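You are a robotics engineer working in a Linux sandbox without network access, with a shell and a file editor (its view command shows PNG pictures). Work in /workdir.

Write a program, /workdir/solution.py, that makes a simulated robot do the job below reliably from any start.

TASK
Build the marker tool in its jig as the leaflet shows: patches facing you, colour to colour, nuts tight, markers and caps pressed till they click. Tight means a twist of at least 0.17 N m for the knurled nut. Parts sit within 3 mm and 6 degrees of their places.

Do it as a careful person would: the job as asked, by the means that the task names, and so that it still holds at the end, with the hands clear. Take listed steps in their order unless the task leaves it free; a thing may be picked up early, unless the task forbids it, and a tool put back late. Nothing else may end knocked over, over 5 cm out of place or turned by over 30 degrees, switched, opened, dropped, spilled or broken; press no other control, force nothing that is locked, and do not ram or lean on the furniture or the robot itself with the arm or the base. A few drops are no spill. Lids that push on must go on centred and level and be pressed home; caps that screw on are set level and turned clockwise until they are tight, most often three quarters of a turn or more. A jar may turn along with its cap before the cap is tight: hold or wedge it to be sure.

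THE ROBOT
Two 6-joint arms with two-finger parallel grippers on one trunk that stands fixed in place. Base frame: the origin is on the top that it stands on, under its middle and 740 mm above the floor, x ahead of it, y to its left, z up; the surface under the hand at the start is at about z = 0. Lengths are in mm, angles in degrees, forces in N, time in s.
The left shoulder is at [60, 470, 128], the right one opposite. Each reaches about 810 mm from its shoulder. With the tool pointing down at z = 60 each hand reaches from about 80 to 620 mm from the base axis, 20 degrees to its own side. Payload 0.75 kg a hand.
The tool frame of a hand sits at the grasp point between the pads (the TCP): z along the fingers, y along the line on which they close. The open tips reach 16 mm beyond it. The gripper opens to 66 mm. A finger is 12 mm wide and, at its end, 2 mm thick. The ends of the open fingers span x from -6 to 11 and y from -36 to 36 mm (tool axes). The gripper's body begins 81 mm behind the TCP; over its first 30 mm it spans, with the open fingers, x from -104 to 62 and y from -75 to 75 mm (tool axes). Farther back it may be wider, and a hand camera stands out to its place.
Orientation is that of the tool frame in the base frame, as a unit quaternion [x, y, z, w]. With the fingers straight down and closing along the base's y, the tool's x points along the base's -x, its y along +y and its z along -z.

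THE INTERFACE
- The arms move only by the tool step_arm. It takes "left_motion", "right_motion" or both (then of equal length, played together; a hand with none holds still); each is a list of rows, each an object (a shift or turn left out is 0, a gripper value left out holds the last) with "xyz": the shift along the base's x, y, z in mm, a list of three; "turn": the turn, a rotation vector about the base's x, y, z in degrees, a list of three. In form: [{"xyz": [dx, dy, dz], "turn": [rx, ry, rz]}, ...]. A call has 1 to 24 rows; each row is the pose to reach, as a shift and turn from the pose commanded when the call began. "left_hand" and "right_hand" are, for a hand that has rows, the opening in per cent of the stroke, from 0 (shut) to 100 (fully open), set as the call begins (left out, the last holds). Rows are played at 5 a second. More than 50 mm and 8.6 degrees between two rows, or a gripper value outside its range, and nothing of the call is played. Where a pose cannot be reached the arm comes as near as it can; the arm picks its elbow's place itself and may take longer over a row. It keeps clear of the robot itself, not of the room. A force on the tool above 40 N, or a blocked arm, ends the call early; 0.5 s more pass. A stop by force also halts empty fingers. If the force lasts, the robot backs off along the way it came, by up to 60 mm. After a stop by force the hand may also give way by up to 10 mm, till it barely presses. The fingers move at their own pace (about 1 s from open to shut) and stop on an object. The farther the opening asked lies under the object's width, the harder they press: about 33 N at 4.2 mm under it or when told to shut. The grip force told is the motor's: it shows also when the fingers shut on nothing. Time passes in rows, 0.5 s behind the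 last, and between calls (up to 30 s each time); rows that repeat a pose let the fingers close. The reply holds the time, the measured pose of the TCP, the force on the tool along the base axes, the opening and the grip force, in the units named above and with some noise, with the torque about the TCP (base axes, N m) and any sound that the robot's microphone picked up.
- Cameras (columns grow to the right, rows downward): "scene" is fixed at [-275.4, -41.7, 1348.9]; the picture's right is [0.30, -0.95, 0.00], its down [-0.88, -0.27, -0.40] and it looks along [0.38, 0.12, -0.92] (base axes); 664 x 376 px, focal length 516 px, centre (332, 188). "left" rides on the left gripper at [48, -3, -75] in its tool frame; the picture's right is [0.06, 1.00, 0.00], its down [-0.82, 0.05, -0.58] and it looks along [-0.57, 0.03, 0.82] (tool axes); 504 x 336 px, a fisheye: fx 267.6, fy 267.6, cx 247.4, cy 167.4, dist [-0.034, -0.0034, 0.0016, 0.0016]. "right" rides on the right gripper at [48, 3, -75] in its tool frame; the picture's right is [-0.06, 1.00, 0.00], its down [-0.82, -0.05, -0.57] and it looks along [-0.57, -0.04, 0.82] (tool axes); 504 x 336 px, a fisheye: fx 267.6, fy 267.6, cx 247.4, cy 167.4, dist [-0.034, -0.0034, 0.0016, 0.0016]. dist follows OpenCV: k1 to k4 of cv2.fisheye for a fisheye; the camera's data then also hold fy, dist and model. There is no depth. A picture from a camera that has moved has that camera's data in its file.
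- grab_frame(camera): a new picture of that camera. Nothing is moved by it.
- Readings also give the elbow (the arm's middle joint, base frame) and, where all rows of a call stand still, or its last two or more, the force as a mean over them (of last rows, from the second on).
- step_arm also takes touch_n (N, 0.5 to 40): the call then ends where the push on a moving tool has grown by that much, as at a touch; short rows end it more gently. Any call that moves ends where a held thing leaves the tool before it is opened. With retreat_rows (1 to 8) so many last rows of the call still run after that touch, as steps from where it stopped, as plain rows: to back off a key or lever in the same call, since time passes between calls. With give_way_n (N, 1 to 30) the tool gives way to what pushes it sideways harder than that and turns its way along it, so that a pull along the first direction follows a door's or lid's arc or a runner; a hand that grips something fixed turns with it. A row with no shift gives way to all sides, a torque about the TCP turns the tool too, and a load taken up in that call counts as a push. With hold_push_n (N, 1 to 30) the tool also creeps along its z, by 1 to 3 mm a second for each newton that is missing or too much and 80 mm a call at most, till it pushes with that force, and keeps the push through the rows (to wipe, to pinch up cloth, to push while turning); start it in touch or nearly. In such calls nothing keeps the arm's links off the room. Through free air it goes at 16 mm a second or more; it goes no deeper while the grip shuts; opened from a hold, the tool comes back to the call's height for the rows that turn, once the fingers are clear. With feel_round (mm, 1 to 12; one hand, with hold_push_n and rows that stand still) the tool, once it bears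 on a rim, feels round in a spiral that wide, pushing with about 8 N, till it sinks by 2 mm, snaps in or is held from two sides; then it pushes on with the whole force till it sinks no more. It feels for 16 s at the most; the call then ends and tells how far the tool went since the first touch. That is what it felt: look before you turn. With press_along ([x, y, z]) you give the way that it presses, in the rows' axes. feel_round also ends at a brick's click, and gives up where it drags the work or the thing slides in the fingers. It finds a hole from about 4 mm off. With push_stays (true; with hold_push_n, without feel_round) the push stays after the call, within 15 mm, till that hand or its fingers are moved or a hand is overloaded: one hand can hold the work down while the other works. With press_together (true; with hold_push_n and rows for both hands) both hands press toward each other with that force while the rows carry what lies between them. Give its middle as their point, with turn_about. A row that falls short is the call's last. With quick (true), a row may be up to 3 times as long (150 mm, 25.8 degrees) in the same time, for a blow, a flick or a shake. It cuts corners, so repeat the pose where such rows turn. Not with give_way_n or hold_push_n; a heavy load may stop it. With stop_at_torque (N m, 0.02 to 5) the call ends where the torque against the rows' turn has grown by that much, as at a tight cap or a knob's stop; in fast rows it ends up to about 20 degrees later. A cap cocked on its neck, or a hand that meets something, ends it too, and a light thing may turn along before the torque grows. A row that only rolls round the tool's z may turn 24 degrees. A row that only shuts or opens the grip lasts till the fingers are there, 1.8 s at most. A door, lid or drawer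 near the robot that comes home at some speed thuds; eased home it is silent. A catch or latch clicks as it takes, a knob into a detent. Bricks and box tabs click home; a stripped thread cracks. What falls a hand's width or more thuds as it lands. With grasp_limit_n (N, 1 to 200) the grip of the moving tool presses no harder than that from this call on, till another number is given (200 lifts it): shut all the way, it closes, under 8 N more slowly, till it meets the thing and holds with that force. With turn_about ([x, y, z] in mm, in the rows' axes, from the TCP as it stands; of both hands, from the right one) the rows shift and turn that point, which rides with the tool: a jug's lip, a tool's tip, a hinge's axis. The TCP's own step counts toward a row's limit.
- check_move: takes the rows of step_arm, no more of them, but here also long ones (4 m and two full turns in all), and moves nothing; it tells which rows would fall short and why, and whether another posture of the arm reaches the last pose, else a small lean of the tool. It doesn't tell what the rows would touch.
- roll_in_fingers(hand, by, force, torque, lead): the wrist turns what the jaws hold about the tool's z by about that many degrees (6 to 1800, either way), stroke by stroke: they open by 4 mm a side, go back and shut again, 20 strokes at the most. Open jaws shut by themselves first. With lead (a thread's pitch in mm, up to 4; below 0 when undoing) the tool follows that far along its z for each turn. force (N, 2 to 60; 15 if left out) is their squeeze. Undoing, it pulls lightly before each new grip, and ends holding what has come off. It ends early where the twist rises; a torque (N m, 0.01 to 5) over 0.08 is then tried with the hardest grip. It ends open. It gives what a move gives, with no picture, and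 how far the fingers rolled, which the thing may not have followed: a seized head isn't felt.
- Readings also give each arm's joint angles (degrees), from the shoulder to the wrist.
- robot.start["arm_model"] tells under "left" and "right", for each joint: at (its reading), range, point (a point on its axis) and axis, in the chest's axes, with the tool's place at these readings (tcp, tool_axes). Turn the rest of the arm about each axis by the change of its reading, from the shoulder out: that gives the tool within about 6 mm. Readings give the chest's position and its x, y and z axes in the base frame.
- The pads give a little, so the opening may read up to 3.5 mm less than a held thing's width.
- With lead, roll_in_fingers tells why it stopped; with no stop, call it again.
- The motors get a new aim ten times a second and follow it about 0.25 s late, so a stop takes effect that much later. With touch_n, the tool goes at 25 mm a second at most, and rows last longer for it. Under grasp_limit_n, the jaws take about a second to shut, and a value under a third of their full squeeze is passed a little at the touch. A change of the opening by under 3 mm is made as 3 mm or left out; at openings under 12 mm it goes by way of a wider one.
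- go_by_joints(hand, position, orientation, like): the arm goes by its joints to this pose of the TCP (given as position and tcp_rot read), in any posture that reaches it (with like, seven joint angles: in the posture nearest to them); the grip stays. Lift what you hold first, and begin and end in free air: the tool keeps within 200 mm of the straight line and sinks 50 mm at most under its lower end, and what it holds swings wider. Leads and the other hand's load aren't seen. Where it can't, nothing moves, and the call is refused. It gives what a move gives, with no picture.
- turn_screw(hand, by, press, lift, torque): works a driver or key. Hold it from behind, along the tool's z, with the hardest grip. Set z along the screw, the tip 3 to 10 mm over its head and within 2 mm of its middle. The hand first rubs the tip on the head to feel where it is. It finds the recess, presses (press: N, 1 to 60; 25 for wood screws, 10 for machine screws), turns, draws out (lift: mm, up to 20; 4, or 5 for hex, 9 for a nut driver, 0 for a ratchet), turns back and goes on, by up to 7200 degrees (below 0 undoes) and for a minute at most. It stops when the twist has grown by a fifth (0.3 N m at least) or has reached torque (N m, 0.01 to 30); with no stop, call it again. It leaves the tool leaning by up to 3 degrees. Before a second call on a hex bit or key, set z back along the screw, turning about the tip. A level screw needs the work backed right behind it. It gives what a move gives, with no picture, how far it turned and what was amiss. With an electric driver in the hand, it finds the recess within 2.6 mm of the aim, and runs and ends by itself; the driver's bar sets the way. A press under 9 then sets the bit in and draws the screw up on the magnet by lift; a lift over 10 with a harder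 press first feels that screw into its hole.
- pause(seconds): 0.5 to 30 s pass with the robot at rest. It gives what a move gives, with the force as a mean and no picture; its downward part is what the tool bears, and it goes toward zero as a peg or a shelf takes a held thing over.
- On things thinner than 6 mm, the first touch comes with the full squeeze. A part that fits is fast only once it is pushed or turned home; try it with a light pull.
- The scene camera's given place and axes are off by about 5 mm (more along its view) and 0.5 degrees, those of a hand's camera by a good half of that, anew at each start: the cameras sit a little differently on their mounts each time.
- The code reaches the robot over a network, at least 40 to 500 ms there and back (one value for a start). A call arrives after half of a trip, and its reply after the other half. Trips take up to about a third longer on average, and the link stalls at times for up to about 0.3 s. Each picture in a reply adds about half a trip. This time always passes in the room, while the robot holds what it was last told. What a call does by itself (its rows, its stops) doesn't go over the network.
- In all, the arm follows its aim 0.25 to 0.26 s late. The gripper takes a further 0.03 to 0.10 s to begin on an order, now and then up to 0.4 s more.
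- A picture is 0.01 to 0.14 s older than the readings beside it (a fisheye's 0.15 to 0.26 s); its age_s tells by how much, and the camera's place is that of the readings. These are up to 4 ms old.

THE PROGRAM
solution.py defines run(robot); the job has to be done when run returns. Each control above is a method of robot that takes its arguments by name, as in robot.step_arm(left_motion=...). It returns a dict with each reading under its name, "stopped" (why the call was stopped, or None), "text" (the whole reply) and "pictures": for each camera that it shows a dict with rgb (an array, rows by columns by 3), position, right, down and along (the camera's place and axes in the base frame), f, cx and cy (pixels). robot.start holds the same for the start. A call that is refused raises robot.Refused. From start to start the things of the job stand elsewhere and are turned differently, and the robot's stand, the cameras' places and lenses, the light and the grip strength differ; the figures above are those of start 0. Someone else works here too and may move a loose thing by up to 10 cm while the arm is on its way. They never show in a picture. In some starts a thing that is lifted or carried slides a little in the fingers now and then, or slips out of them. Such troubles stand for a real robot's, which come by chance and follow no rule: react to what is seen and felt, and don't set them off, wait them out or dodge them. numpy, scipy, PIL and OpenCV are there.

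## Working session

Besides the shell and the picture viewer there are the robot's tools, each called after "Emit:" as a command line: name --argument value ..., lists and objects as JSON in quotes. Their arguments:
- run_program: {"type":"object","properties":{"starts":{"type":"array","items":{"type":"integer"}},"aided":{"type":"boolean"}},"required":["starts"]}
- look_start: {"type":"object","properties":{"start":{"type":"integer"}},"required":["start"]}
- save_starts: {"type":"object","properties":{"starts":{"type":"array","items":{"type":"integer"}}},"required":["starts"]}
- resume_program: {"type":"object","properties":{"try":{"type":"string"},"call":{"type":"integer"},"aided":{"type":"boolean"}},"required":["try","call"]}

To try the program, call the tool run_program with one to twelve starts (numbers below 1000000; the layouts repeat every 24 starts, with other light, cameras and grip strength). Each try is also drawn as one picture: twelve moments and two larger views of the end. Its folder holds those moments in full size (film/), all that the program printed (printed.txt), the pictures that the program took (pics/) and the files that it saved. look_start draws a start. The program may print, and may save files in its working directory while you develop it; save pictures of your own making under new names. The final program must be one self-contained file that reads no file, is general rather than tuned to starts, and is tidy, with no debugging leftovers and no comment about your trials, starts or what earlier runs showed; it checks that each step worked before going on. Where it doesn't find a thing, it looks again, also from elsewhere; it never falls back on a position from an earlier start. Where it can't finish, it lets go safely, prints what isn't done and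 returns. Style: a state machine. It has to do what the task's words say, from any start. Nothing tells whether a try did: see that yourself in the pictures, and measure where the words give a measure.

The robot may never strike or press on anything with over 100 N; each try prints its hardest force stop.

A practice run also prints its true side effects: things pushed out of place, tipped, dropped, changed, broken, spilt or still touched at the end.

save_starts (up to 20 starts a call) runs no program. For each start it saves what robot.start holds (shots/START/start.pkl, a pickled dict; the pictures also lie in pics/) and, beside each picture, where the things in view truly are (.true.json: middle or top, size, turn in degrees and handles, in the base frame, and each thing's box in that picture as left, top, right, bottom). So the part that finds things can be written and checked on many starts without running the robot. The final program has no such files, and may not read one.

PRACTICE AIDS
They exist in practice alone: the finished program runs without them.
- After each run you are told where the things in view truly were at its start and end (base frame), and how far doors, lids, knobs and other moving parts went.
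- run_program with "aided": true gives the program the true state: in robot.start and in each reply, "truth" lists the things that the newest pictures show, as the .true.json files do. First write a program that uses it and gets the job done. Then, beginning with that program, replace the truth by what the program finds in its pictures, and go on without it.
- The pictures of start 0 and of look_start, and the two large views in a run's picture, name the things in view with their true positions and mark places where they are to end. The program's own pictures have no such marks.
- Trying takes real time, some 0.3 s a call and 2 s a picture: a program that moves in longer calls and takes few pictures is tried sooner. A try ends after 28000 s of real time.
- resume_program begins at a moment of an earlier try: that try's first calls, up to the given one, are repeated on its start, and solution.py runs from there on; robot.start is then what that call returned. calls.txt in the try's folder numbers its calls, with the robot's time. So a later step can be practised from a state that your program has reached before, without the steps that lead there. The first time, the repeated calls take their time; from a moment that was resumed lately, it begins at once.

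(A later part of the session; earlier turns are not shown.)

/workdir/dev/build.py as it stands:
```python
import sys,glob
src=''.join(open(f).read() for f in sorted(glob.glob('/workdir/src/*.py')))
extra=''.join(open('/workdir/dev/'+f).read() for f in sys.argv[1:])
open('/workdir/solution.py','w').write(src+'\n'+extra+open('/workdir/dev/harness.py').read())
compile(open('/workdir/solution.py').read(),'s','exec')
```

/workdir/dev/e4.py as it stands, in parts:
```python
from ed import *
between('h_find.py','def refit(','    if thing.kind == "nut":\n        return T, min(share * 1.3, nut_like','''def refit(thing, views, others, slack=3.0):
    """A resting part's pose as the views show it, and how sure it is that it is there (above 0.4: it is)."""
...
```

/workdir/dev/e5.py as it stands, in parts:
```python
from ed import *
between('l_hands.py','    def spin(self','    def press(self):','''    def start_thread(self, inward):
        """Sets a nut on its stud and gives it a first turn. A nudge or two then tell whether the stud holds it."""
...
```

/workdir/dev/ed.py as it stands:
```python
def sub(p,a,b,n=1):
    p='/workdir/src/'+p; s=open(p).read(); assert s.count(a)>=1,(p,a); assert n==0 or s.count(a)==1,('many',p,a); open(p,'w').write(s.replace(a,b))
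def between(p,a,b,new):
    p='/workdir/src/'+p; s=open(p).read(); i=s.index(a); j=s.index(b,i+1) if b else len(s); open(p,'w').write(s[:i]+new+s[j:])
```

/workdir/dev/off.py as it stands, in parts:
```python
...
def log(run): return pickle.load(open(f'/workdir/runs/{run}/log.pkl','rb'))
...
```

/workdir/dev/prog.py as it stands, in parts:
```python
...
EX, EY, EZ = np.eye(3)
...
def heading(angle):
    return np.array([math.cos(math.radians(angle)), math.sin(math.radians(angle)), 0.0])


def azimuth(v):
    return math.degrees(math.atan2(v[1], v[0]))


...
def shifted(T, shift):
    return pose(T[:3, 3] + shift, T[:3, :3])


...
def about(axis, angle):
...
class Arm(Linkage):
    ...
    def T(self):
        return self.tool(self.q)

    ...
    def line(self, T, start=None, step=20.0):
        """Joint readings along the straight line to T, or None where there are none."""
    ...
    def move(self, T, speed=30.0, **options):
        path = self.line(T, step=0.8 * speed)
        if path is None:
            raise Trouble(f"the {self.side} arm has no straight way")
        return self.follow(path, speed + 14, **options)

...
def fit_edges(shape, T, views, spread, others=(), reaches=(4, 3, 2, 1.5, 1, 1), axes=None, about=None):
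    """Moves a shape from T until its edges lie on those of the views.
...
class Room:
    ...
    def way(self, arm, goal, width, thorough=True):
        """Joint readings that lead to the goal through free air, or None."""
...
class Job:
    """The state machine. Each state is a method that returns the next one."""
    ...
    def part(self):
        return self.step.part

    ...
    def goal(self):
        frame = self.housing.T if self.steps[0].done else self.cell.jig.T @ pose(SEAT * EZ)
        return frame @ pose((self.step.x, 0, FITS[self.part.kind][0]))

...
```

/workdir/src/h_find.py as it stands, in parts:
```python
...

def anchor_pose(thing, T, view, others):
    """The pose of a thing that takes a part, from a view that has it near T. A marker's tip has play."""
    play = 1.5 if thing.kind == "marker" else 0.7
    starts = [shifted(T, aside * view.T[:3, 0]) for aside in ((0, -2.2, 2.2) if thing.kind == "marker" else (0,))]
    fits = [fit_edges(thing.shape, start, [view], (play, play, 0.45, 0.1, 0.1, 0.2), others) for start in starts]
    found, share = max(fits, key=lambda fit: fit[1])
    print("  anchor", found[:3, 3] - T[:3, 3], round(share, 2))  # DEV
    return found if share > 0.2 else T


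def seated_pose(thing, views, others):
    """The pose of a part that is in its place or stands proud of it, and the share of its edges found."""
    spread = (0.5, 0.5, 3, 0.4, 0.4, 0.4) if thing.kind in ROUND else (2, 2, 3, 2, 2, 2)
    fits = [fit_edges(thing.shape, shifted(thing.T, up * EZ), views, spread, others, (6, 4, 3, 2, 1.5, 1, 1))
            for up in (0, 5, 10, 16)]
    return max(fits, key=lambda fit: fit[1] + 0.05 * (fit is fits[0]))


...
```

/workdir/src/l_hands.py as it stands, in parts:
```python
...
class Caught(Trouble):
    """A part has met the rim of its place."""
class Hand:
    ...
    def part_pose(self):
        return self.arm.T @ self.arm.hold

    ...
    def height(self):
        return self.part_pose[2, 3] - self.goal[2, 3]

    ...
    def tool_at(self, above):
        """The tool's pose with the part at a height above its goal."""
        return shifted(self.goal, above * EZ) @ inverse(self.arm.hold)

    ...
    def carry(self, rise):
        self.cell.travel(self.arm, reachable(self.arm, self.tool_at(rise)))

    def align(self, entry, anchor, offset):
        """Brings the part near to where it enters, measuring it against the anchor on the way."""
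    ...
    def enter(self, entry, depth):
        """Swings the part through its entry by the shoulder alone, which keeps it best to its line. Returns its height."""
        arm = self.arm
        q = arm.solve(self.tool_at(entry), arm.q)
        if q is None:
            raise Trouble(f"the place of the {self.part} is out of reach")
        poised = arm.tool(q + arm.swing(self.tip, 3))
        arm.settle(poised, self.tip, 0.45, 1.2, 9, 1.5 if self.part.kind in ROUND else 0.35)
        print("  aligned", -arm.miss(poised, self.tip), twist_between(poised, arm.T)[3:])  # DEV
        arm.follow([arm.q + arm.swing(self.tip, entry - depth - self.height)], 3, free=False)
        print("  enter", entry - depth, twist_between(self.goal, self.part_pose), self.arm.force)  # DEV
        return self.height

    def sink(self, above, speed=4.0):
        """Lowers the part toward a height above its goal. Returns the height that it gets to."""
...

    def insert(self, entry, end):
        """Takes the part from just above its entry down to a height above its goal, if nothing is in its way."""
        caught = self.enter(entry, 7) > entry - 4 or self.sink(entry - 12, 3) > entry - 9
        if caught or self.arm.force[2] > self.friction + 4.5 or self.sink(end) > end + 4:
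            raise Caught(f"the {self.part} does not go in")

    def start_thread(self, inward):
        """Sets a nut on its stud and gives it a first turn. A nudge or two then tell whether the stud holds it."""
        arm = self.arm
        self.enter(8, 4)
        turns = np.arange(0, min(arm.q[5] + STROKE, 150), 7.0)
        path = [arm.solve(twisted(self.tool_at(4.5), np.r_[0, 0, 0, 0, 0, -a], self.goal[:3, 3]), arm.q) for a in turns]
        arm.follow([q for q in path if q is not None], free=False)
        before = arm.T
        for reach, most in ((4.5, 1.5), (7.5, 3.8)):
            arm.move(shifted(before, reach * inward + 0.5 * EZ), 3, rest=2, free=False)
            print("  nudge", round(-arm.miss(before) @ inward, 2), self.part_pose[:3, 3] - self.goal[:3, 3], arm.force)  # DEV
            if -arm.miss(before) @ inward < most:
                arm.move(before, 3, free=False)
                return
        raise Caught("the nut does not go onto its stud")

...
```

View /workdir/v/a.png

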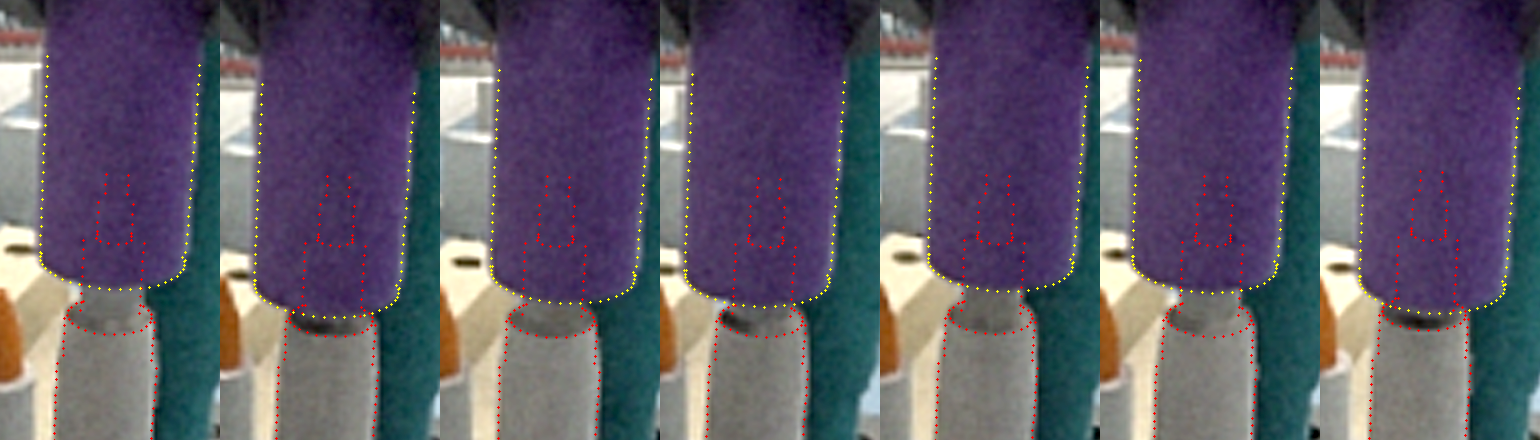

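```bash
cd /workdir && for f in runs/0[2-5]*/printed.txt; do n=$(grep -c "cap left  " $f); if [ $n -gt 0 ]; then echo == $f $n; awk '/cap left  /{p=1} /^\[/{p=0} p' $f | grep -E "^(  anchor|  sink|  aligned|  enter|trouble|[a-z].*cost)" | tr -s ' ' | cut -c1-100; fi; done | head -120
```

```text
== runs/038_start26/printed.txt 1
teal cap left cost 20.4 lean 65 35.2 35.2
 anchor [ 1.15 -0.76 0.37 0. 0. 0. ] 0.46
 anchor [ 1.12 -0.89 0.4 0. 0. 0. ] 0.47
 aligned True [ 0.21 0.06 39.07] [-0.01 0.04 -0.15]
== runs/039_start26/printed.txt 1
teal cap left cost 20.4 lean 65 35.2 35.2
 anchor [ 1.18 -0.81 0.41 0. 0. 0. ] 0.46
 anchor [ 1.16 -0.98 0.4 0. 0. 0. ] 0.47
 aligned True [-0.18 -0.02 37.75] [-0.24 0.19 0.22]
== runs/044_start54/printed.txt 3
teal cap left cost 13.0 lean 55 35.2 35.2
 anchor [0. 0. 0. 0. 0. 0.] 0.24
 anchor [0. 0. 0. 0. 0. 0.] 0.28
 aligned True [-0.33 0.03 39.89] [ 0.04 0.11 -0.05]
 sink 29 [ 0.03 -0.76 29.13 0.03 0.12 -0.11] [-0.5 -1.8 4.5] None
 sink 4 [ 5.31 0.83 17.6 -0.17 -1.85 -0.2 ] [-1.1 -4.3 22.6] None
 sink -1 [ 2.97 0.4 7.09 -0.2 -1.07 -0.19] [ 0.5 -0.7 9. ] None
purple cap left cost 13.9 lean 55 35.2 35.2
 anchor [ 0.89 0.42 -0.54 0. 0. 0. ] 0.47
 anchor [ 1.04 0.52 -0.76 0. 0. 0. ] 0.46
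 aligned True [ 0.17 -0.09 38.63] [-0.08 -0.07 0.01]
 sink 29 [ 0.54 -0.28 29.18 -0.23 -0.23 0.12] [0.5 0.6 5.2] None
 sink 4 [ 0.01 -0.05 4.49 -0.04 -0.09 -0.11] [1.6 1.5 4.7] None
 sink -1 [ 0.02 -1.29 0.65 -0.33 0.02 0.18] [0.8 1. 6.4] None
orange cap left cost 13.2 lean 55 35.2 35.2
 anchor [-0.61 0.12 -0.41 0. 0. 0. ] 0.42
 anchor [-0.68 0.4 -0.51 0. 0. 0. ] 0.46
 aligned True [-0.14 -0.05 39.59] [-0.18 -0.02 0.02]
 sink 29 [-0.3 -0.09 28.9 0.04 0.05 -0.42] [ 0.1 -1. 4.9] None
 sink 4 [ 0.37 -0.29 4.2 0.1 0.12 0.2 ] [1.7 2. 3.7] None
 sink -1 [ 0.2 0.47 0.96 0.09 0.02 -0.01] [-1.2 1. 5.3] None
== runs/049_start132/printed.txt 3
teal cap left cost 15.9 lean 65 35.2 27.2
 anchor [0. 0. 0.] [ 0.68 -1.4 -0.21] 0.21 3.72
 anchor [0. 0. 0.] [0. 0. 0.] 0.15 3.72
 aligned [ 0.35 0.03 39.41] [-0.15 -0.12 0.1 ]
 sink 17.0 [-0.68 -0.51 17.14 -0.02 -0.06 0.05] [ 2.3 -1.3 2.9] None
 sink 4 [-0.51 0.02 2.84 0.25 0.05 0.39] [ 0.2 -0.7 4.7] None
 sink -1 [-0.31 0.09 -0.84 0.01 0.12 0.28] [ 2.2 -2.7 5.4] None
purple cap left cost 13.1 lean 55 35.2 27.2
 anchor [0. 0. 0.] [ 1.09 -1.77 -0.25] 0.4 4.4
 anchor [0. 0. 0.] [ 0.77 -1.76 -0.44] 0.37 4.4
 aligned [-0.29 -0.26 38.58] [-0.04 -0.01 0.12]
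 sink 17.0 [-0.33 0.06 16.14 0.29 -0.13 0.14] [ 1.6 -0.7 3.9] None
 sink 4 [ 0.22 0.09 3.75 0.16 -0.04 0.03] [ 1.4 -1.9 5. ] None
 sink -1 [ 0.18 -0.84 1.56 -0.15 0.28 0.29] [ 3.1 -1.4 12.1] None
orange cap left cost 14.6 lean 55 35.2 35.2
 anchor [0. 0. 0.] [ 1.14 -0.33 -0.24] 0.47 4.16
 anchor [0. 0. 0.] [ 1.28 -0.09 -0.58] 0.46 4.16
 aligned [ 0.8 0.27 38.27] [-0.11 -0.08 0.09]
 sink 17.0 [ 0.05 0.11 16.99 -0.16 0.15 0.16] [1.5 0.4 4.7] None
 sink 4 [-1.08 -0.94 4.03 -0.17 0.04 -0.15] [0.5 1.3 5.4] None
 sink -1 [-0.26 -1.24 0.31 -0.21 -0.1 -0.04] [0.2 0.5 7. ] None
== runs/053_start105/printed.txt 3
teal cap left cost 15.9 lean 65 35.2 27.2
 anchor [0. 0. 0.] [ 0.16 0.15 -0.34] 0.22 4.04
 anchor [0. 0. 0.] [-0.07 0.47 -0.07] 0.21 4.04
 sink 26.0 [ 0.2 -0.02 25. -0.07 0.05 -0.11] [0.6 0. 3.9]
 aligned [-0.25 0.28 -0.4 ] [ 0.03 0.57 -0.25]
 enter 15.0 [ 0.17 -0.17 14.44 0.65 1.38 -0.28] [-5.6 3.9 0.8]
 sink 10.0 [-0.26 0.77 9.6 0.16 0.11 -0.03] [ 7. -4.9 -1.3]
 sink 4 [ 0.07 1.59 4.14 0.21 -0.05 -0.21] [ 0.1 -1. 3.4]
 sink -1 [ 0.03 1.03 -0.86 0.05 0.01 -0.27] [1.9 0.3 3.4]
purple cap left cost 15.5 lean 55 35.2 35.2
 anchor [0. 0. 0.] [-1.51 0.94 -0.29] 0.31 4.28
 anchor [0. 0. 0.] [-1.68 0.41 0.02] 0.28 4.28
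 sink 26.0 [ 1.71 -0.48 26.89 -0.04 0.1 0.28] [0.8 1.8 4.6]
 aligned [ 0.2 -0.11 -0.07] [ 0.14 -0. -0.53]
 enter 15.0 [ 1.62 -2.84 18.7 0.12 1.29 -0.26] [-4.4 2.5 4.8]
trouble: the purple cap does not go in
 anchor [0. 0. 0.] [ 0.51 0.73 -0.49] 0.39 4.32
 anchor [0. 0. 0.] [ 0.33 0.32 -0.68] 0.36 4.68
 sink 26.0 [ 0.3 -0.07 25.86 -0.13 -0.18 -0.04] [0. 0.5 5. ]
 aligned [ 0.13 -0.3 0.22] [-0.08 -0.19 -0.7 ]
 enter 15.0 [ 1.38 -3.24 19.3 -0.12 0.77 -0.55] [-4.1 3. 5.1]
trouble: the purple cap does not go in
 anchor [0. 0. 0.] [-1.49 0.84 -0.36] 0.31 4.27
 anchor [0. 0. 0.] [-1.84 0.32 0.08] 0.26 4.27
 sink 26.0 [-0.05 0.07 25.95 -0.01 -0.22 0.17] [1.1 1.2 4.6]
 aligned [ 0.36 -0.21 0.93] [0.31 0.25 0.18]
 enter 15.0 [ 1.32 -2.27 18.47 0.51 1.31 0.26] [-5.4 3.1 2.5]
trouble: the purple cap does not go in
 anchor [0. 0. 0.] [-1.64 1.24 -0.47] 0.31 4.49
 anchor [0. 0. 0.] [-1.72 0.48 -0.1 ] 0.27 4.49
 sink 26.0 [ 1.01 -0.34 26.2 0.12 -0.13 -0.01] [1.5 1.9 5.1]
 aligned [-0.23 0.08 -0.34] [ 0.25 0.19 -0.37]
 enter 15.0 [ 0.47 -0.63 14.52 1.09 1.34 -0.47] [-5. 2.5 0.2]
 sink 10.0 [-0.18 -0.88 10.58 -0.1 0.24 0.24] [ 8.1 -4.4 0.5]
 sink 4 [-0.4 -0.87 4.02 -0.17 0.03 -0.02] [0.1 0.6 3.8]
 sink -1 [-0.57 -0.31 -0.02 -0.13 -0.01 0.06] [1.4 0.8 4.2]
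orange cap left cost 15.0 lean 55 35.2 35.2
 anchor [0. 0. 0.] [-0.88 1.35 -0.6 ] 0.4 4.16
 anchor [0. 0. 0.] [-0.81 1.05 -0.81] 0.31 4.16
 sink 26.0 [ 0.48 0.41 26.68 0.04 -0.16 -0.16] [0.8 1.1 4.1]
 aligned [-0.06 0.25 0.15] [-0.23 0.18 -1.29]
 enter 15.0 [ 0.84 -2.06 19.24 -0.44 1.47 -1.16] [-5.6 2.2 5.9]
trouble: the orange cap does not go in
 anchor [0. 0. 0.] [0. 0. 0.] 0.2 4.23
 anchor [0. 0. 0.] [0. 0. 0.] 0.19 4.23
 sink 26.0 [ 1.02 0.76 26.62 -0. -0.08 -0.09] [1.2 1.1 4.9]
 aligned [0.12 0.31 0.71] [-0.01 0.73 -0.17]
 enter 15.0 [ 0.98 -1.45 18.77 0.14 1.99 0.11] [-3. 2.1 6. ]
trouble: the orange cap does not go in
 anchor [0. 0. 0.] [0. 0. 0.] 0.19 4.13
 anchor [0. 0. 0.] [0. 0. 0.] 0.19 4.17
 sink 26.0 [-0.32 0.07 25.54 -0.03 -0.12 0.18] [1.1 0.1 4.4]
 aligned [ 0.19 -0.18 0.51] [0.26 0.45 0.18]
 enter 15.0 [ 1.03 -2.35 18.67 0.41 1.83 0.3 ] [-4.5 2.7 5.1]
trouble: the orange cap does not go in
 anchor [0. 0. 0.] [0. 0. 0.] 0.18 3.97
 anchor [0. 0. 0.] [0. 0. 0.] 0.17 4.33
 sink 26.0 [ 0.52 0.93 26.47 0.13 -0.31 -0.16] [1.6 1.2 4.7]
 aligned [0.11 0.1 0.18] [ 0.02 0.8 -0.1 ]
 enter 15.0 [ 0.93 -1.55 18.64 0.33 1.98 0.11] [-3.7 1. 3.7]
trouble: the orange cap does not go in
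 anchor [0. 0. 0.] [0. 0. 0.] 0.18 4.14
 anchor [0. 0. 0.] [-0.63 1.19 -0.79] 0.26 4.14
 sink 26.0 [-0.34 0.24 26.22 0.16 -0.14 -0.11] [ 0.3 -1.8 4. ]
 aligned [ 0.16 -0.01 1.19] [ 0.45 0.44 -0.11]
```

```bash
cd /workdir && python3 - <<'E'
import sys; sys.path.insert(0,'dev')
from ed import *
between('h_find.py','def anchor_pose(','def seated_pose(','''def anchor_pose(thing, T, view, others):
    """The pose of a thing that takes a part, from a view that has it near T.

    A marker's tip has play, and shows so nearly from the side that its distance can't be told.
    """
    axes = about(2, azimuth(thing.middle - view.eye))
    shifts, spread = ((0, -2.2, 2.2), (0.2, 1.5, 1.5)) if thing.kind == "marker" else ((0,), (0.7, 0.7, 0.5))
    fits = [fit_edges(thing.shape, shifted(T, shift * axes[:, 1]), [view], (*spread, 0.1, 0.1, 0.2), others, axes=axes)
            for shift in shifts]
    found, share = max(fits, key=lambda fit: fit[1])
    print("  anchor", (found[:3, 3] - T[:3, 3]) @ axes, round(share, 2))  # DEV
    return found if share > 0.2 else T


''')
between('l_hands.py','    def insert(','    def start_thread','''    def rub(self, entry):
        """Slides a cap that bears on its marker's shoulder to and fro along the line of sight, till it drops."""
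        away = heading(azimuth(self.arm.T[:3, 2]))
        for reach in (-1.5, -3, -4.5, -6, -1, 1, 2.5, 4):
            if self.height > entry - 4:
                self.arm.move(shifted(self.tool_at(entry - 6), reach * away), 3, free=False)
                print("  rub", reach, (self.part_pose[:3, 3] - self.goal[:3, 3]) @ about(2, azimuth(away)), self.arm.force)  # DEV

    def insert(self, entry, end):
        """Takes the part from just above its entry down to a height above its goal, if nothing is in its way."""
        self.enter(entry, 7)
        if self.part.kind == "cap":
            self.rub(entry)
        caught = self.height > entry - 4 or self.sink(entry - 12, 3) > entry - 9
        if caught or self.arm.force[2] > self.friction + 4.5 or self.sink(end) > end + 4:
            raise Caught(f"the {self.part} does not go in")

''')
sub('l_hands.py',' to its line. Returns its height."""',' to its line."""')
sub('l_hands.py','''self.arm.force)  # DEV
        return self.height

    def sink''','''self.arm.force)  # DEV

    def sink''')
E
cat > dev/x13.py <<'E'
_LIMIT=2400
def _STOP(job,where=None): return False
class Job2(Job):
    def fit(self):
        hand=self.hand
        if self.part.kind=='cap' and not self.step.troubles:
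            hand.carry(60); entry=20
            for n,(rad,lat) in enumerate(((0,0),(1,0),(-1,0),(2,0),(-2,0),(0,1),(0,-1),(0,0))):
                away=heading(azimuth(hand.arm.T[:3,2])); side=np.cross(EZ,away)
                print('TRIAL',rad,lat)
                hand.align(entry,self.anchor,rad*away+lat*side)
                hand.enter(entry,7); first=hand.height
                hand.rub(entry); print('RESULT',rad,lat,round(first,1),round(hand.height,1))
                hand.arm.move(hand.tool_at(28),6,free=False)
        return Job.fit(self)
def run(robot):
    job=Job2(robot); robot.cell=job.cell; job.run()
E
python3 dev/build.py x13.py
```

```text
(no output)
```

Emit:
run_program --starts '[116]' --aided true

```text
start 116: the program ran to its end; ended at 1764 s after 1105 calls; force stops 0; side effects: none; picture: runs/055_start116/film.png
truly, at the start (base frame, mm): tool housing middle [330.0, 143.0, 49.0], turned -2.0 degrees; retaining plate middle [278.0, 410.0, 21.0], turned -92.0 degrees; coil spring middle [175.0, 538.0, 15.0], turned 35.0 degrees; orange plunger middle [63.0, 311.0, 25.0], turned 77.0 degrees; coil spring middle [235.0, 550.0, 15.0], turned 13.0 degrees; purple plunger middle [406.0, 472.0, 25.0], turned -58.0 degrees; coil spring middle [129.0, 183.0, 15.0], turned -171.0 degrees; teal plunger middle [372.0, 355.0, 25.0], turned -150.0 degrees; orange marker middle [341.0, -78.0, 69.0], turned 90.0 degrees; orange marker cap middle [77.0, -12.0, 8.0], turned -79.0 degrees; purple marker middle [340.0, -130.0, 69.0], turned 90.0 degrees; purple marker cap middle [401.0, 242.0, 8.0], turned -90.0 degrees; teal marker middle [341.0, -26.0, 69.0], turned 90.0 degrees; teal marker cap middle [135.0, 8.0, 8.0],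 turned 20.0 degrees; knurled nut middle [212.0, -45.0, 8.0], turned 133.0 degrees; knurled nut middle [402.0, -121.0, 8.0], turned 143.0 degrees
truly, at the end (base frame, mm): tool housing middle [220.0, 165.0, 59.0], turned -90.0 degrees; retaining plate middle [220.0, 164.0, 95.0], turned -90.0 degrees; teal plunger middle [220.0, 134.0, 81.0], turned 157.0 degrees; orange marker middle [220.0, 194.0, 127.0], turned 31.0 degrees; orange marker cap middle [77.0, -12.0, 8.0], turned -79.0 degrees; purple marker middle [220.0, 165.0, 127.0], turned -2.0 degrees; purple marker cap middle [220.0, 165.0, 175.0], turned 17.0 degrees; teal marker middle [220.0, 134.0, 127.0], turned 88.0 degrees; teal marker cap middle [220.0, 134.0, 175.0], turned 16.0 degrees; knurled nut middle [220.0, 231.0, 108.0], turned -178.0 degrees; knurled nut middle [220.0, 99.0, 108.0], turned -134.0 degrees; contour slice middle [275.0, -360.0, 31.0], turned -91.0 degrees; contour slice middle [385.0, -360.0, 43.0], turned -89.0 degrees; clamp bar middle [318.0, -591.0, 8.0], turned -91.0 degrees; peg board middle [247.0, 411.0, 10.0], turned -92.0 degrees; spacer block middle [420.0, -495.0, 8.0], turned -2.0 degrees
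 0.33  0.21] 0.75 14.4
  anchor [ 0.03 -0.13  1.44] 0.68
  anchor goal [-0.07  0.1   1.44] 4.76
  aligned [-0.08 -0.38 -0.11] [ 0.22  0.68 -0.37]
  enter 13 [ 0.88 -0.69 12.52  0.99  1.77 -0.47] [-5.3  4.6 -0.6]
  sink 8 [ 0.72  0.02  8.78  0.04 -0.01 -0.33] [ 9.  -8.4  1.6]
  sink 4 [ 0.58 -0.18  6.67 -0.34 -0.23 -0.36] [ 4.9 -3.7  3.5]
  sink -1 [ 0.7  -0.15 -0.27 -0.12 -0.16 -0.15] [ 3.4 -1.7  6.3]
  press 10 [-0.59 -2.   -1.19 -0.31  0.74  0.04] [-0.75  0.68 12.05] None
  HEARD snap
  press 16 [-0.97 -2.35 -2.06 -0.09  1.03  0.04] [ 0.97 -0.67 17.61] None
  check [0.74 0.21 0.19 0.18 0.06 0.  ] 0.7
[1025 t=1562] purple cap
  inspect orange cap 2 0.94 0.529450631733221
orange cap right aside cost 13.3 lean 60 22.2 35.2
  pick orange cap [ 1.07  2.44 -1.43  0.48  0.1  -0.58] 1.06
  pick orange cap [-0.06  0.6   0.2  -0.2  -0.04 -0.02] 1.07
trouble: the right arm was stopped: out of reach
[1041 t=1597] orange cap
  inspect orange cap 1 1.14 0.2690444253168489
orange cap right aside cost 15.2 lean 60 22.2 35.2
trouble: the right arm was stopped: out of reach
[1048 t=1616] orange cap
  inspect orange cap 1 1.15 0.24237979303050583
orange cap right aside cost 15.6 lean 60 22.2 35.2
trouble: the right arm was stopped: out of reach
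[1055 t=1634] orange cap
  inspect orange cap 1 1.16 0.25524833800104657
orange cap right aside cost 15.5 lean 60 22.2 35.2
trouble: the right arm was stopped: out of reach
[1062 t=1652] orange cap
  inspect orange cap 1 1.17 0.28382397119397174
orange cap right aside cost 15.8 lean 60 22.2 35.2
trouble: the right arm was stopped: out of reach
[1069 t=1670] orange cap
  inspect orange cap 1 1.16 0.2461756385213475
orange cap right aside cost 15.6 lean 60 22.2 35.2
trouble: the right arm was stopped: out of reach
[1076 t=1688] orange cap
  inspect orange cap 1 1.16 0.25647230116935243
orange cap right aside cost 15.8 lean 60 22.2 35.2
trouble: the right arm was stopped: out of reach
[1083 t=1707] orange cap
  inspect orange cap 1 1.15 0.20715776587311488
orange cap right aside cost 15.7 lean 60 22.2 35.2
trouble: the right arm was stopped: out of reach
[1090 t=1725] orange cap
  inspect orange cap 1 1.16 0.25476575408316354
orange cap right aside cost 15.8 lean 60 22.2 35.2
trouble: the right arm was stopped: out of reach
[1097 t=1742] orange cap
  inspect orange cap 1 1.15 0.2845450452742929
orange cap right aside cost 15.8 lean 60 22.2 35.2
trouble: the right arm was stopped: out of reach
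not done: orange cap
real 1114 s cpu 131 s
```

```bash
cd /workdir && grep -E "^(\[|trouble|  found|[a-z].*cost)" runs/055*/printed.txt | cut -c1-120 | head -52;  grep -E "^(TRIAL|RESULT|  rub|  enter 13|  anchor \[)" runs/055*/printed.txt | awk '/TRIAL/{p=1} p' | tr -s ' ' | cut -c1-90 | awk '/TRIAL/{printf "\n%s",$0;next} /anchor/{a=$0;next} /enter/{printf " |%s",a;next} /RESULT/{printf " => %s %s",$4,$5;next} {printf "\n      %s",$0}'; python3 - <<'E'
import sys; sys.path.insert(0,'/workdir/dev')
from off import *
D=log('055_start116')
for i,(n,k,r) in enumerate(D['log']):
    if 'out of reach' in r.get('text',''): print(i+1,r['text'][:900]); break
E
```

```text
[]
[45 t=70] housing
housing left  cost 3.5 lean 0 54 54
[74 t=145] housing
spring left  cost 5.0 lean 0 40.4 40.4
[108 t=201] spring
spring left  cost 7.6 lean 12 40.4 40.4
[133 t=242] spring
spring left aside cost 19.9 lean 50 27.4 40.4
[154 t=292] spring
spring left  cost 4.6 lean 0 40.4 40.4
[188 t=341] spring
teal plunger left  cost 4.5 lean 0 38 38
[210 t=372] teal plunger
purple plunger left  cost 4.5 lean 0 38 38
[232 t=406] purple plunger
orange plunger left  cost 8.6 lean 22 38 38
[257 t=447] orange plunger
plate left  cost 4.4 lean 0 54 54
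[286 t=484] plate
nut left  cost 4.2 lean 0 43.2 43.2
[374 t=632] nut
nut right aside cost 4.8 lean 10 43.2 43.2
[392 t=665] nut
nut left  cost 4.1 lean 0 43.2 43.2
[483 t=818] nut
teal marker left  cost 4.5 lean 15 31.4 31.4
trouble: the teal marker does not go in
trouble: the teal marker does not go in
trouble: the teal marker does not go in
[549 t=902] teal marker
purple marker left  cost 11.4 lean 35 23.4 31.4
trouble: the purple marker does not go in
trouble: the purple marker does not go in
[605 t=977] purple marker
orange marker left  cost 5.9 lean 25 31.4 31.4
[629 t=1015] orange marker
teal cap left  cost 20.1 lean 65 35.2 27.2
trouble: the teal cap does not go in
trouble: the teal cap does not go in
trouble: the teal cap does not go in
trouble: the teal cap does not go in
trouble: the teal cap does not go in
[883 t=1369] teal cap
purple cap left  cost 13.3 lean 55 35.2 27.2
[1025 t=1562] purple cap
orange cap right aside cost 13.3 lean 60 22.2 35.2
trouble: the right arm was stopped: out of reach
[1041 t=1597] orange cap
orange cap right aside cost 15.2 lean 60 22.2 35.2
trouble: the right arm was stopped: out of reach
[1048 t=1616] orange cap

TRIAL 0 0 | anchor [-0.08 -0.04 0.07] 0.6
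       rub -1.5 [ 1.35 1.23 20.31] [ 9.4 -7. 10.9]
       rub -3 [-1.37 1.61 20.31] [-7.8 6.1 5.4]
       rub -4.5 [-2.92 1.94 20. ] [-8.9 7.8 7.1]
       rub -6 [-3.25 2.17 19.89] [-5.4 3.4 8.4]
       rub -1 [ 0.59 2.88 20.37] [ 8.9 -4.8 11.4]
       rub 1 [ 2.18 2.09 20.44] [ 9.7 -5.5 12.3]
       rub 2.5 [ 3.3 2.61 20.08] [ 6.9 -3.6 13. ]
       rub 4 [ 4.72 2.61 20.41] [ 6. -3.5 14.4] => 20.1 20.4
TRIAL 1 0 | anchor [ 0. -0.07 -0.35] 0.58
       rub -1.5 [-1.14 0.44 20.53] [ 7.3 -6.3 5.6]
       rub -3 [-0.84 1.47 20.55] [-3.2 3.1 9.8]
       rub -4.5 [-2.89 2.07 20.43] [-2.8 3.3 9.8]
       rub -6 [-4.59 2.54 20.61] [-6.8 4.7 6.1]
       rub -1 [-0.06 1.69 20.52] [10. -5.8 11. ]
       rub 1 [ 1.42 2.13 20.49] [ 9.9 -7.4 10.8]
       rub 2.5 [ 3.22 2.57 20.76] [ 1.7 0.7 10.9]
       rub 4 [ 4.86 2.93 20.85] [ 8.9 -5. 9.5] => 20.5 20.8
TRIAL -1 0 | anchor [-0.05 0.06 0.01] 0.52
       rub -1.5 [-0.49 0.28 20.26] [ 9.5 -7.4 4.4]
       rub -3 [-2.53 1.59 20.22] [-9.4 7.1 4.3]
       rub -4.5 [-2.48 1.23 20.16] [-8.7 6.9 7.3]
       rub -6 [-4.76 2.75 20.46] [-8.5 4.6 6.6]
       rub -1 [-0.68 -0.43 14.93] [ 6.9 -5.9 2.1] => 20.0 14.9
TRIAL 2 0 | anchor [ 0.03 -0.27 0.64] 0.62
       rub -1.5 [-0.39 1.7 19.75] [ 9.3 -6.8 6.4]
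       rub -3 [-1.98 1.29 19.37] [-5. 3.5 5.8]
       rub -4.5 [-3.34 2.31 19.7 ] [-10.2 7. 4.2]
       rub -6 [-4.76 1.83 19.23] [ 3.3 -2.5 11.9]
       rub -1 [-0.49 0.64 19.75] [10.5 -7.4 5.7]
       rub 1 [ 2.01 1.19 19.6 ] [ 1. 1.3 12.5]
       rub 2.5 [ 3.89 1.75 19.68] [ 4.2 -1.6 13.9]
       rub 4 [ 5.91 1.89 19.58] [ 6.2 -2.3 14.5] => 19.8 19.6
TRIAL -2 0 | anchor [-0.12 -0.59 -1.63] 0.62 => 12.5 12.5
TRIAL 0 1 | anchor [-0.12 0.24 -0.76] 0.58
       rub -1.5 [-0.55 1.83 20.92] [ 7.7 -6.9 17.9]
       rub -3 [-0.67 1.76 20.92] [ 1.7 -1. 13.2]
       rub -4.5 [-2.32 1.79 21.02] [-8. 6.3 8.4]
       rub -6 [-4.16 1.92 21.06] [-10.1 6.6 6.4]
       rub -1 [ 1.34 0.81 20.85] [ 9.5 -4.8 16.3]
       rub 1 [ 3.45 1.23 21.14] [ 1.5 1.4 13.4]
       rub 2.5 [ 4.49 1.18 21.13] [ 5.5 -1.7 10.5]
       rub 4 [ 5.8 2.44 21.1 ] [ 7.4 -4. 15.6] => 21.1 21.1
TRIAL 0 -1 | anchor [-0.05 -0.85 -0.75] 0.59
       rub -1.5 [ 1.41 2.76 20.93] [ 1.3 0.2 13.4]
       rub -3 [-2.19 2.96 21.06] [-8.5 6.6 6.1]
       rub -4.5 [-2.61 2.93 20.99] [ 2.5 -2.8 11.6]
       rub -6 [-3.36 2.13 20.81] [-4. 1.1 10.4]
       rub -1 [ 0.62 3.36 20.76] [10.3 -6.1 10.9]
       rub 1 [ 1.82 3.67 20.91] [ 7.5 -5.7 10.5]
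       rub 2.5 [ 1.91 1.61 21.01] [ 8.7 -6.4 6.3]
       rub 4 [ 4.4 2.51 21.18] [ 2.6 -0.7 12. ] => 21.1 21.2
TRIAL 0 0 | anchor [-0.07 -0.22 -1.04] 0.55
       rub -1.5 [-0.87 1.13 21.54] [ 7.1 -6.6 5. ]
       rub -3 [-1.02 1.56 21.38] [-3.8 2.7 12. ]
       rub -4.5 [-2.53 2.97 21.31] [-9.4 6.4 8.9]
       rub -6 [-3.04 2.88 21.34] [-4.9 4. 10.1]
       rub -1 [ 1.21 3.27 21.38] [ 7.9 -7.3 10.8]
       rub 1 [ 1.87 1.41 21.52] [11.1 -6.3 6.5]
       rub 2.5 [ 3.99 1.91 21.42] [ 5.5 -3.5 14. ]
       rub 4 [ 6.03 2.53 21.17] [ 9.2 -4.5 15.5] => 21.6 21.2 | anchor [-0.15 0.13 -1.66] 0.57
       rub -1.5 [-0.39 1.05 22.09] [ 8.9 -6.8 7.6]
       rub -3 [-0.71 2.04 22.23] [-5.2 4. 9.7]
       rub -4.5 [-2.44 2.64 21.83] [-6.5 3.6 10.2]
       rub -6 [-2.82 2.61 21.86] [-7.1 3.6 9.9]
       rub -1 [ 0.51 2.92 22.1 ] [ 4.1 -1.7 15.1]
       rub 1 [ 1.83 2.02 22.13] [10.6 -6.4 11.1]
       rub 2.5 [ 3.64 2.62 21.9 ] [ 5.2 -2.5 15.3]
       rub 4 [ 5.89 0.99 22.29] [ 6.3 -3.5 9.7] | anchor [-0.01 -0.48 0.16] 0.62
       rub -1.5 [ 0.09 1.46 20.35] [ 8.2 -6.2 15.4]
       rub -3 [ 0.11 1.64 20.35] [-4.8 5.2 10.1]
       rub -4.5 [-2.97 2.09 19.96] [-5.2 3.9 8.3]
       rub -6 [-3.67 2.04 20.22] [-9.5 5.3 7.4]
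       rub -1 [ 1.03 -0.32 20.24] [ 9.4 -6.9 6.5]
       rub 1 [ 1.87 -0.18 20.37] [1.5 0.9 9.4]
       rub 2.5 [ 4.09 0.83 20.45] [-0.3 2.1 11.2]
       rub 4 [ 5.49 0.84 20.41] [ 8.3 -4.5 13.8] | anchor [-0.12 0.14 -1.7 ] 0.58
       rub -1.5 [ 0.25 1.66 22.32] [ 8.3 -7.4 8. ]
       rub -3 [-0.86 1.84 22.09] [ 0.7 -0.5 12.9]
       rub -4.5 [-2.17 3.45 22.48] [-9.4 6.4 9.2]
       rub -6 [-3.01 1.22 22.32] [-1.5 -0.6 12. ]
       rub -1 [ 0.91 1.92 22.04] [ 4.5 -2.6 14.7]
       rub 1 [ 3.22 1.61 21.94] [ 3.3 -0.7 15.1]
       rub 2.5 [ 4.3 1.77 22. ] [ 4.7 -1.7 13.8]
       rub 4 [ 5.52 1.61 22.15] [10.4 -5.8 12.8] | anchor [-0.08 -0.19 -1.93] 0.62
       rub -1.5 [-0.72 3.66 22.17] [ 8. -6.8 11.8]
       rub -3 [-0.85 3.39 22.09] [ 6.3 -4.2 15.8]
       rub -4.5 [-1.49 3.41 22.29] [-0.9 -0.5 14.1]
       rub -6 [-3.52 4. 22.17] [-10.7 6.5 8.5]
       rub -1 [ 0.36 3.24 22.32] [ 6. -4.1 10. ]
       rub 1 [ 1.81 2.52 22.34] [ 8.4 -5.5 10.5]
       rub 2.5 [ 3.71 1.87 22.34] [ 7.3 -5. 11.4]
       rub 4 [ 5.94 2.35 21.19] [ 7. -3.1 14.9] | anchor [-0.12 -0.26 -1.18] 0.6
       rub -1.5 [ 0.62 0.57 21.69] [ 9.2 -6.2 6.4]
       rub -3 [-1.82 2.03 21.45] [-6.2 5.7 9.2]
       rub -4.5 [-2.54 1.28 21.41] [-5.9 4. 10.4]
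       rub -6 [-4.05 1.71 21.48] [-10.3 6.5 9.2]
       rub -1 [-0.72 0.62 21.28] [ 9.9 -7. 6. ]
       rub 1 [ 0.86 0.94 21.32] [ 6. -2.4 13.7]
       rub 2.5 [ 3.3 1.32 21.41] [ 3.5 -1.4 14.2]
       rub 4 [ 5.48 1.54 20.85] [ 8.8 -5.2 14.2] | anchor [ 0.03 -0.43 0.61] 0.61
TRIAL 0 0 | anchor [ 0.01 0.54 -0. ] 0.65
       rub -1.5 [ 1.02 1.67 20.15] [-3.6 1.4 8.7]
       rub -3 [-0.81 1.8 20.01] [-9.9 5.9 5.2]
       rub -4.5 [-1.4 1.36 20.02] [-7.7 5.4 6.8]
       rub -6 [-3.81 2.11 20.07] [-7.2 2.4 4.9]
       rub -1 [ 0.35 1.67 20.1 ] [ 9.1 -5.8 11.5]
       rub 1 [ 3.42 2.03 20. ] [ 5.8 -1.3 14.4]
       rub 2.5 [ 3.74 1.5 19.62] [ 8.4 -5.6 15.9]
       rub 4 [ 5.48 0.54 19.38] [10.4 -5.7 11.5] => 20.1 19.4
TRIAL 1 0 | anchor [0.03 0.73 1.82] 0.69 => 14.2 14.2
TRIAL -1 0 | anchor [0.05 0.49 1.79] 0.68 => 13.3 13.3
TRIAL 2 0 | anchor [0.03 0.47 1.69] 0.69
       rub -1.5 [-0.58 0.52 18.26] [ 9.7 -7.3 4.6]
       rub -3 [-1. 0.91 18.32] [-4.3 2.9 6.4]
       rub -4.5 [-3.08 2.24 18.48] [-8.9 5.2 2. ]
       rub -6 [-3.32 0.36 18.3 ] [-8.4 5.6 3.7]
       rub -1 [ 0.86 1.01 18.35] [ 8.2 -5.3 10.5]
       rub 1 [ 2.81 0.82 18.52] [10.2 -7. 10.5]
       rub 2.5 [ 3.82 0.63 18.51] [ 9.9 -5.2 11. ]
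       rub 4 [ 4.5 1.01 18.56] [ 7.2 -2.6 14.3] => 18.6 18.6
TRIAL -2 0 | anchor [0.02 0.46 0.02] 0.47
       rub -1.5 [-0.44 1.41 20.7 ] [ 9.7 -7.4 8.1]
       rub -3 [ 0.13 2.05 20.44] [-7.5 8. 7.7]
       rub -4.5 [-1.45 1.8 20.47] [-7.8 6. 8.6]
       rub -6 [-3.03 2.47 20.74] [-9.6 5.7 5.8]
       rub -1 [ 1.8 3.06 20.49] [ 6.4 -2.6 16.9]
       rub 1 [ 3.28 2.1 20.43] [ 8.2 -5.8 13.9]
       rub 2.5 [ 5.03 1.05 20.53] [ 8.7 -6.5 13.8]
       rub 4 [ 6.16 1.01 20.28] [ 7.1 -2.9 15.7] => 20.2 20.3
TRIAL 0 1 | anchor [0.02 0.36 1.24] 0.51
       rub -1.5 [-0.02 1.21 19.06] [ 7.3 -6.6 8.8]
       rub -3 [-1.02 0.68 19.13] [-8.8 5.4 2.8]
       rub -4.5 [-3.29 2.4 19.23] [-9.1 6.7 4. ]
       rub -6 [-3.44 1.48 19.05] [-3.5 0.6 9. ]
       rub -1 [-1.47 0.76 14. ] [ 9.8 -6.5 1.3] => 18.8 14.0
TRIAL 0 -1 | anchor [ 0.01 1.46 -0. ] 0.62
       rub -1.5 [-0.44 0.78 20.36] [ 8.2 -7.2 7. ]
       rub -3 [-0.8 1.93 19.98] [-6.8 6.3 6.3]
       rub -4.5 [-1.75 1.89 20.07] [-7.7 4.8 5.1]
       rub -6 [-2.35 2.43 20.18] [-4.5 2.7 7.3]
       rub -1 [ 1.73 2.76 19.67] [ 8.1 -4.9 16.8]
       rub 1 [ 2.64 2.2 19.85] [ 8.9 -6.8 12.8]
       rub 2.5 [ 4.63 2.01 19.67] [ 9.4 -5.5 11.5]
       rub 4 [ 5.02 1.87 19.59] [ 6.9 -3.9 15.3] => 20.1 19.6
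TRIAL 0 0 | anchor [ 0.02 -0. 1.65] 0.66 => 13.0 13.0 | anchor [ 0.03 -0.13 1.44] 0.681038 time_s: 1592.6
left_position: [299.4, 473.4, 265.4]
left_tcp_rot: [-0.021, 1.0, 0.022, 0.007]
left_force: [1.1, -0.3, -2.3]
left_ft_torque: [0.06, -0.16, 0.06]
left_width: 66.0
left_grip_force: 0.0
left_joint angles: [1.3, -22.7, 0.0, 105.6, -2.6, 96.5, 3.4]
left_elbow: [-1.1, 470.9, 428.1]
right_position: [74.8, -30.3, 25.9]
right_tcp_rot: [0.573, 0.779, 0.178, -0.181]
right_force: [-0.6, -9.7, 1.6]
right_ft_torque: [-0.32, 0.08, 0.16]
right_width: 21.8
right_grip_force: 0.1
right_joint angles: [85.0, 13.2, 0.0, 120.3, 21.6, 19.0, 138.8]
right_elbow: [71.1, -344.0, 406.1]
right hand out of reach, approached as far as the arm can: row 1 (row 1: the arm would meet the robot's body; short by 4.0 mm and 0.0 degrees)
right joints allow a turn about the tool's z of: [30.0, -310.0]
chest position: [0.1, 0.0, 128.0]
chest axes: [[1.0, 0.0, 0.0], [0.0, 1.0, 0.0], [0.0, 0.0, 1.0]]
```

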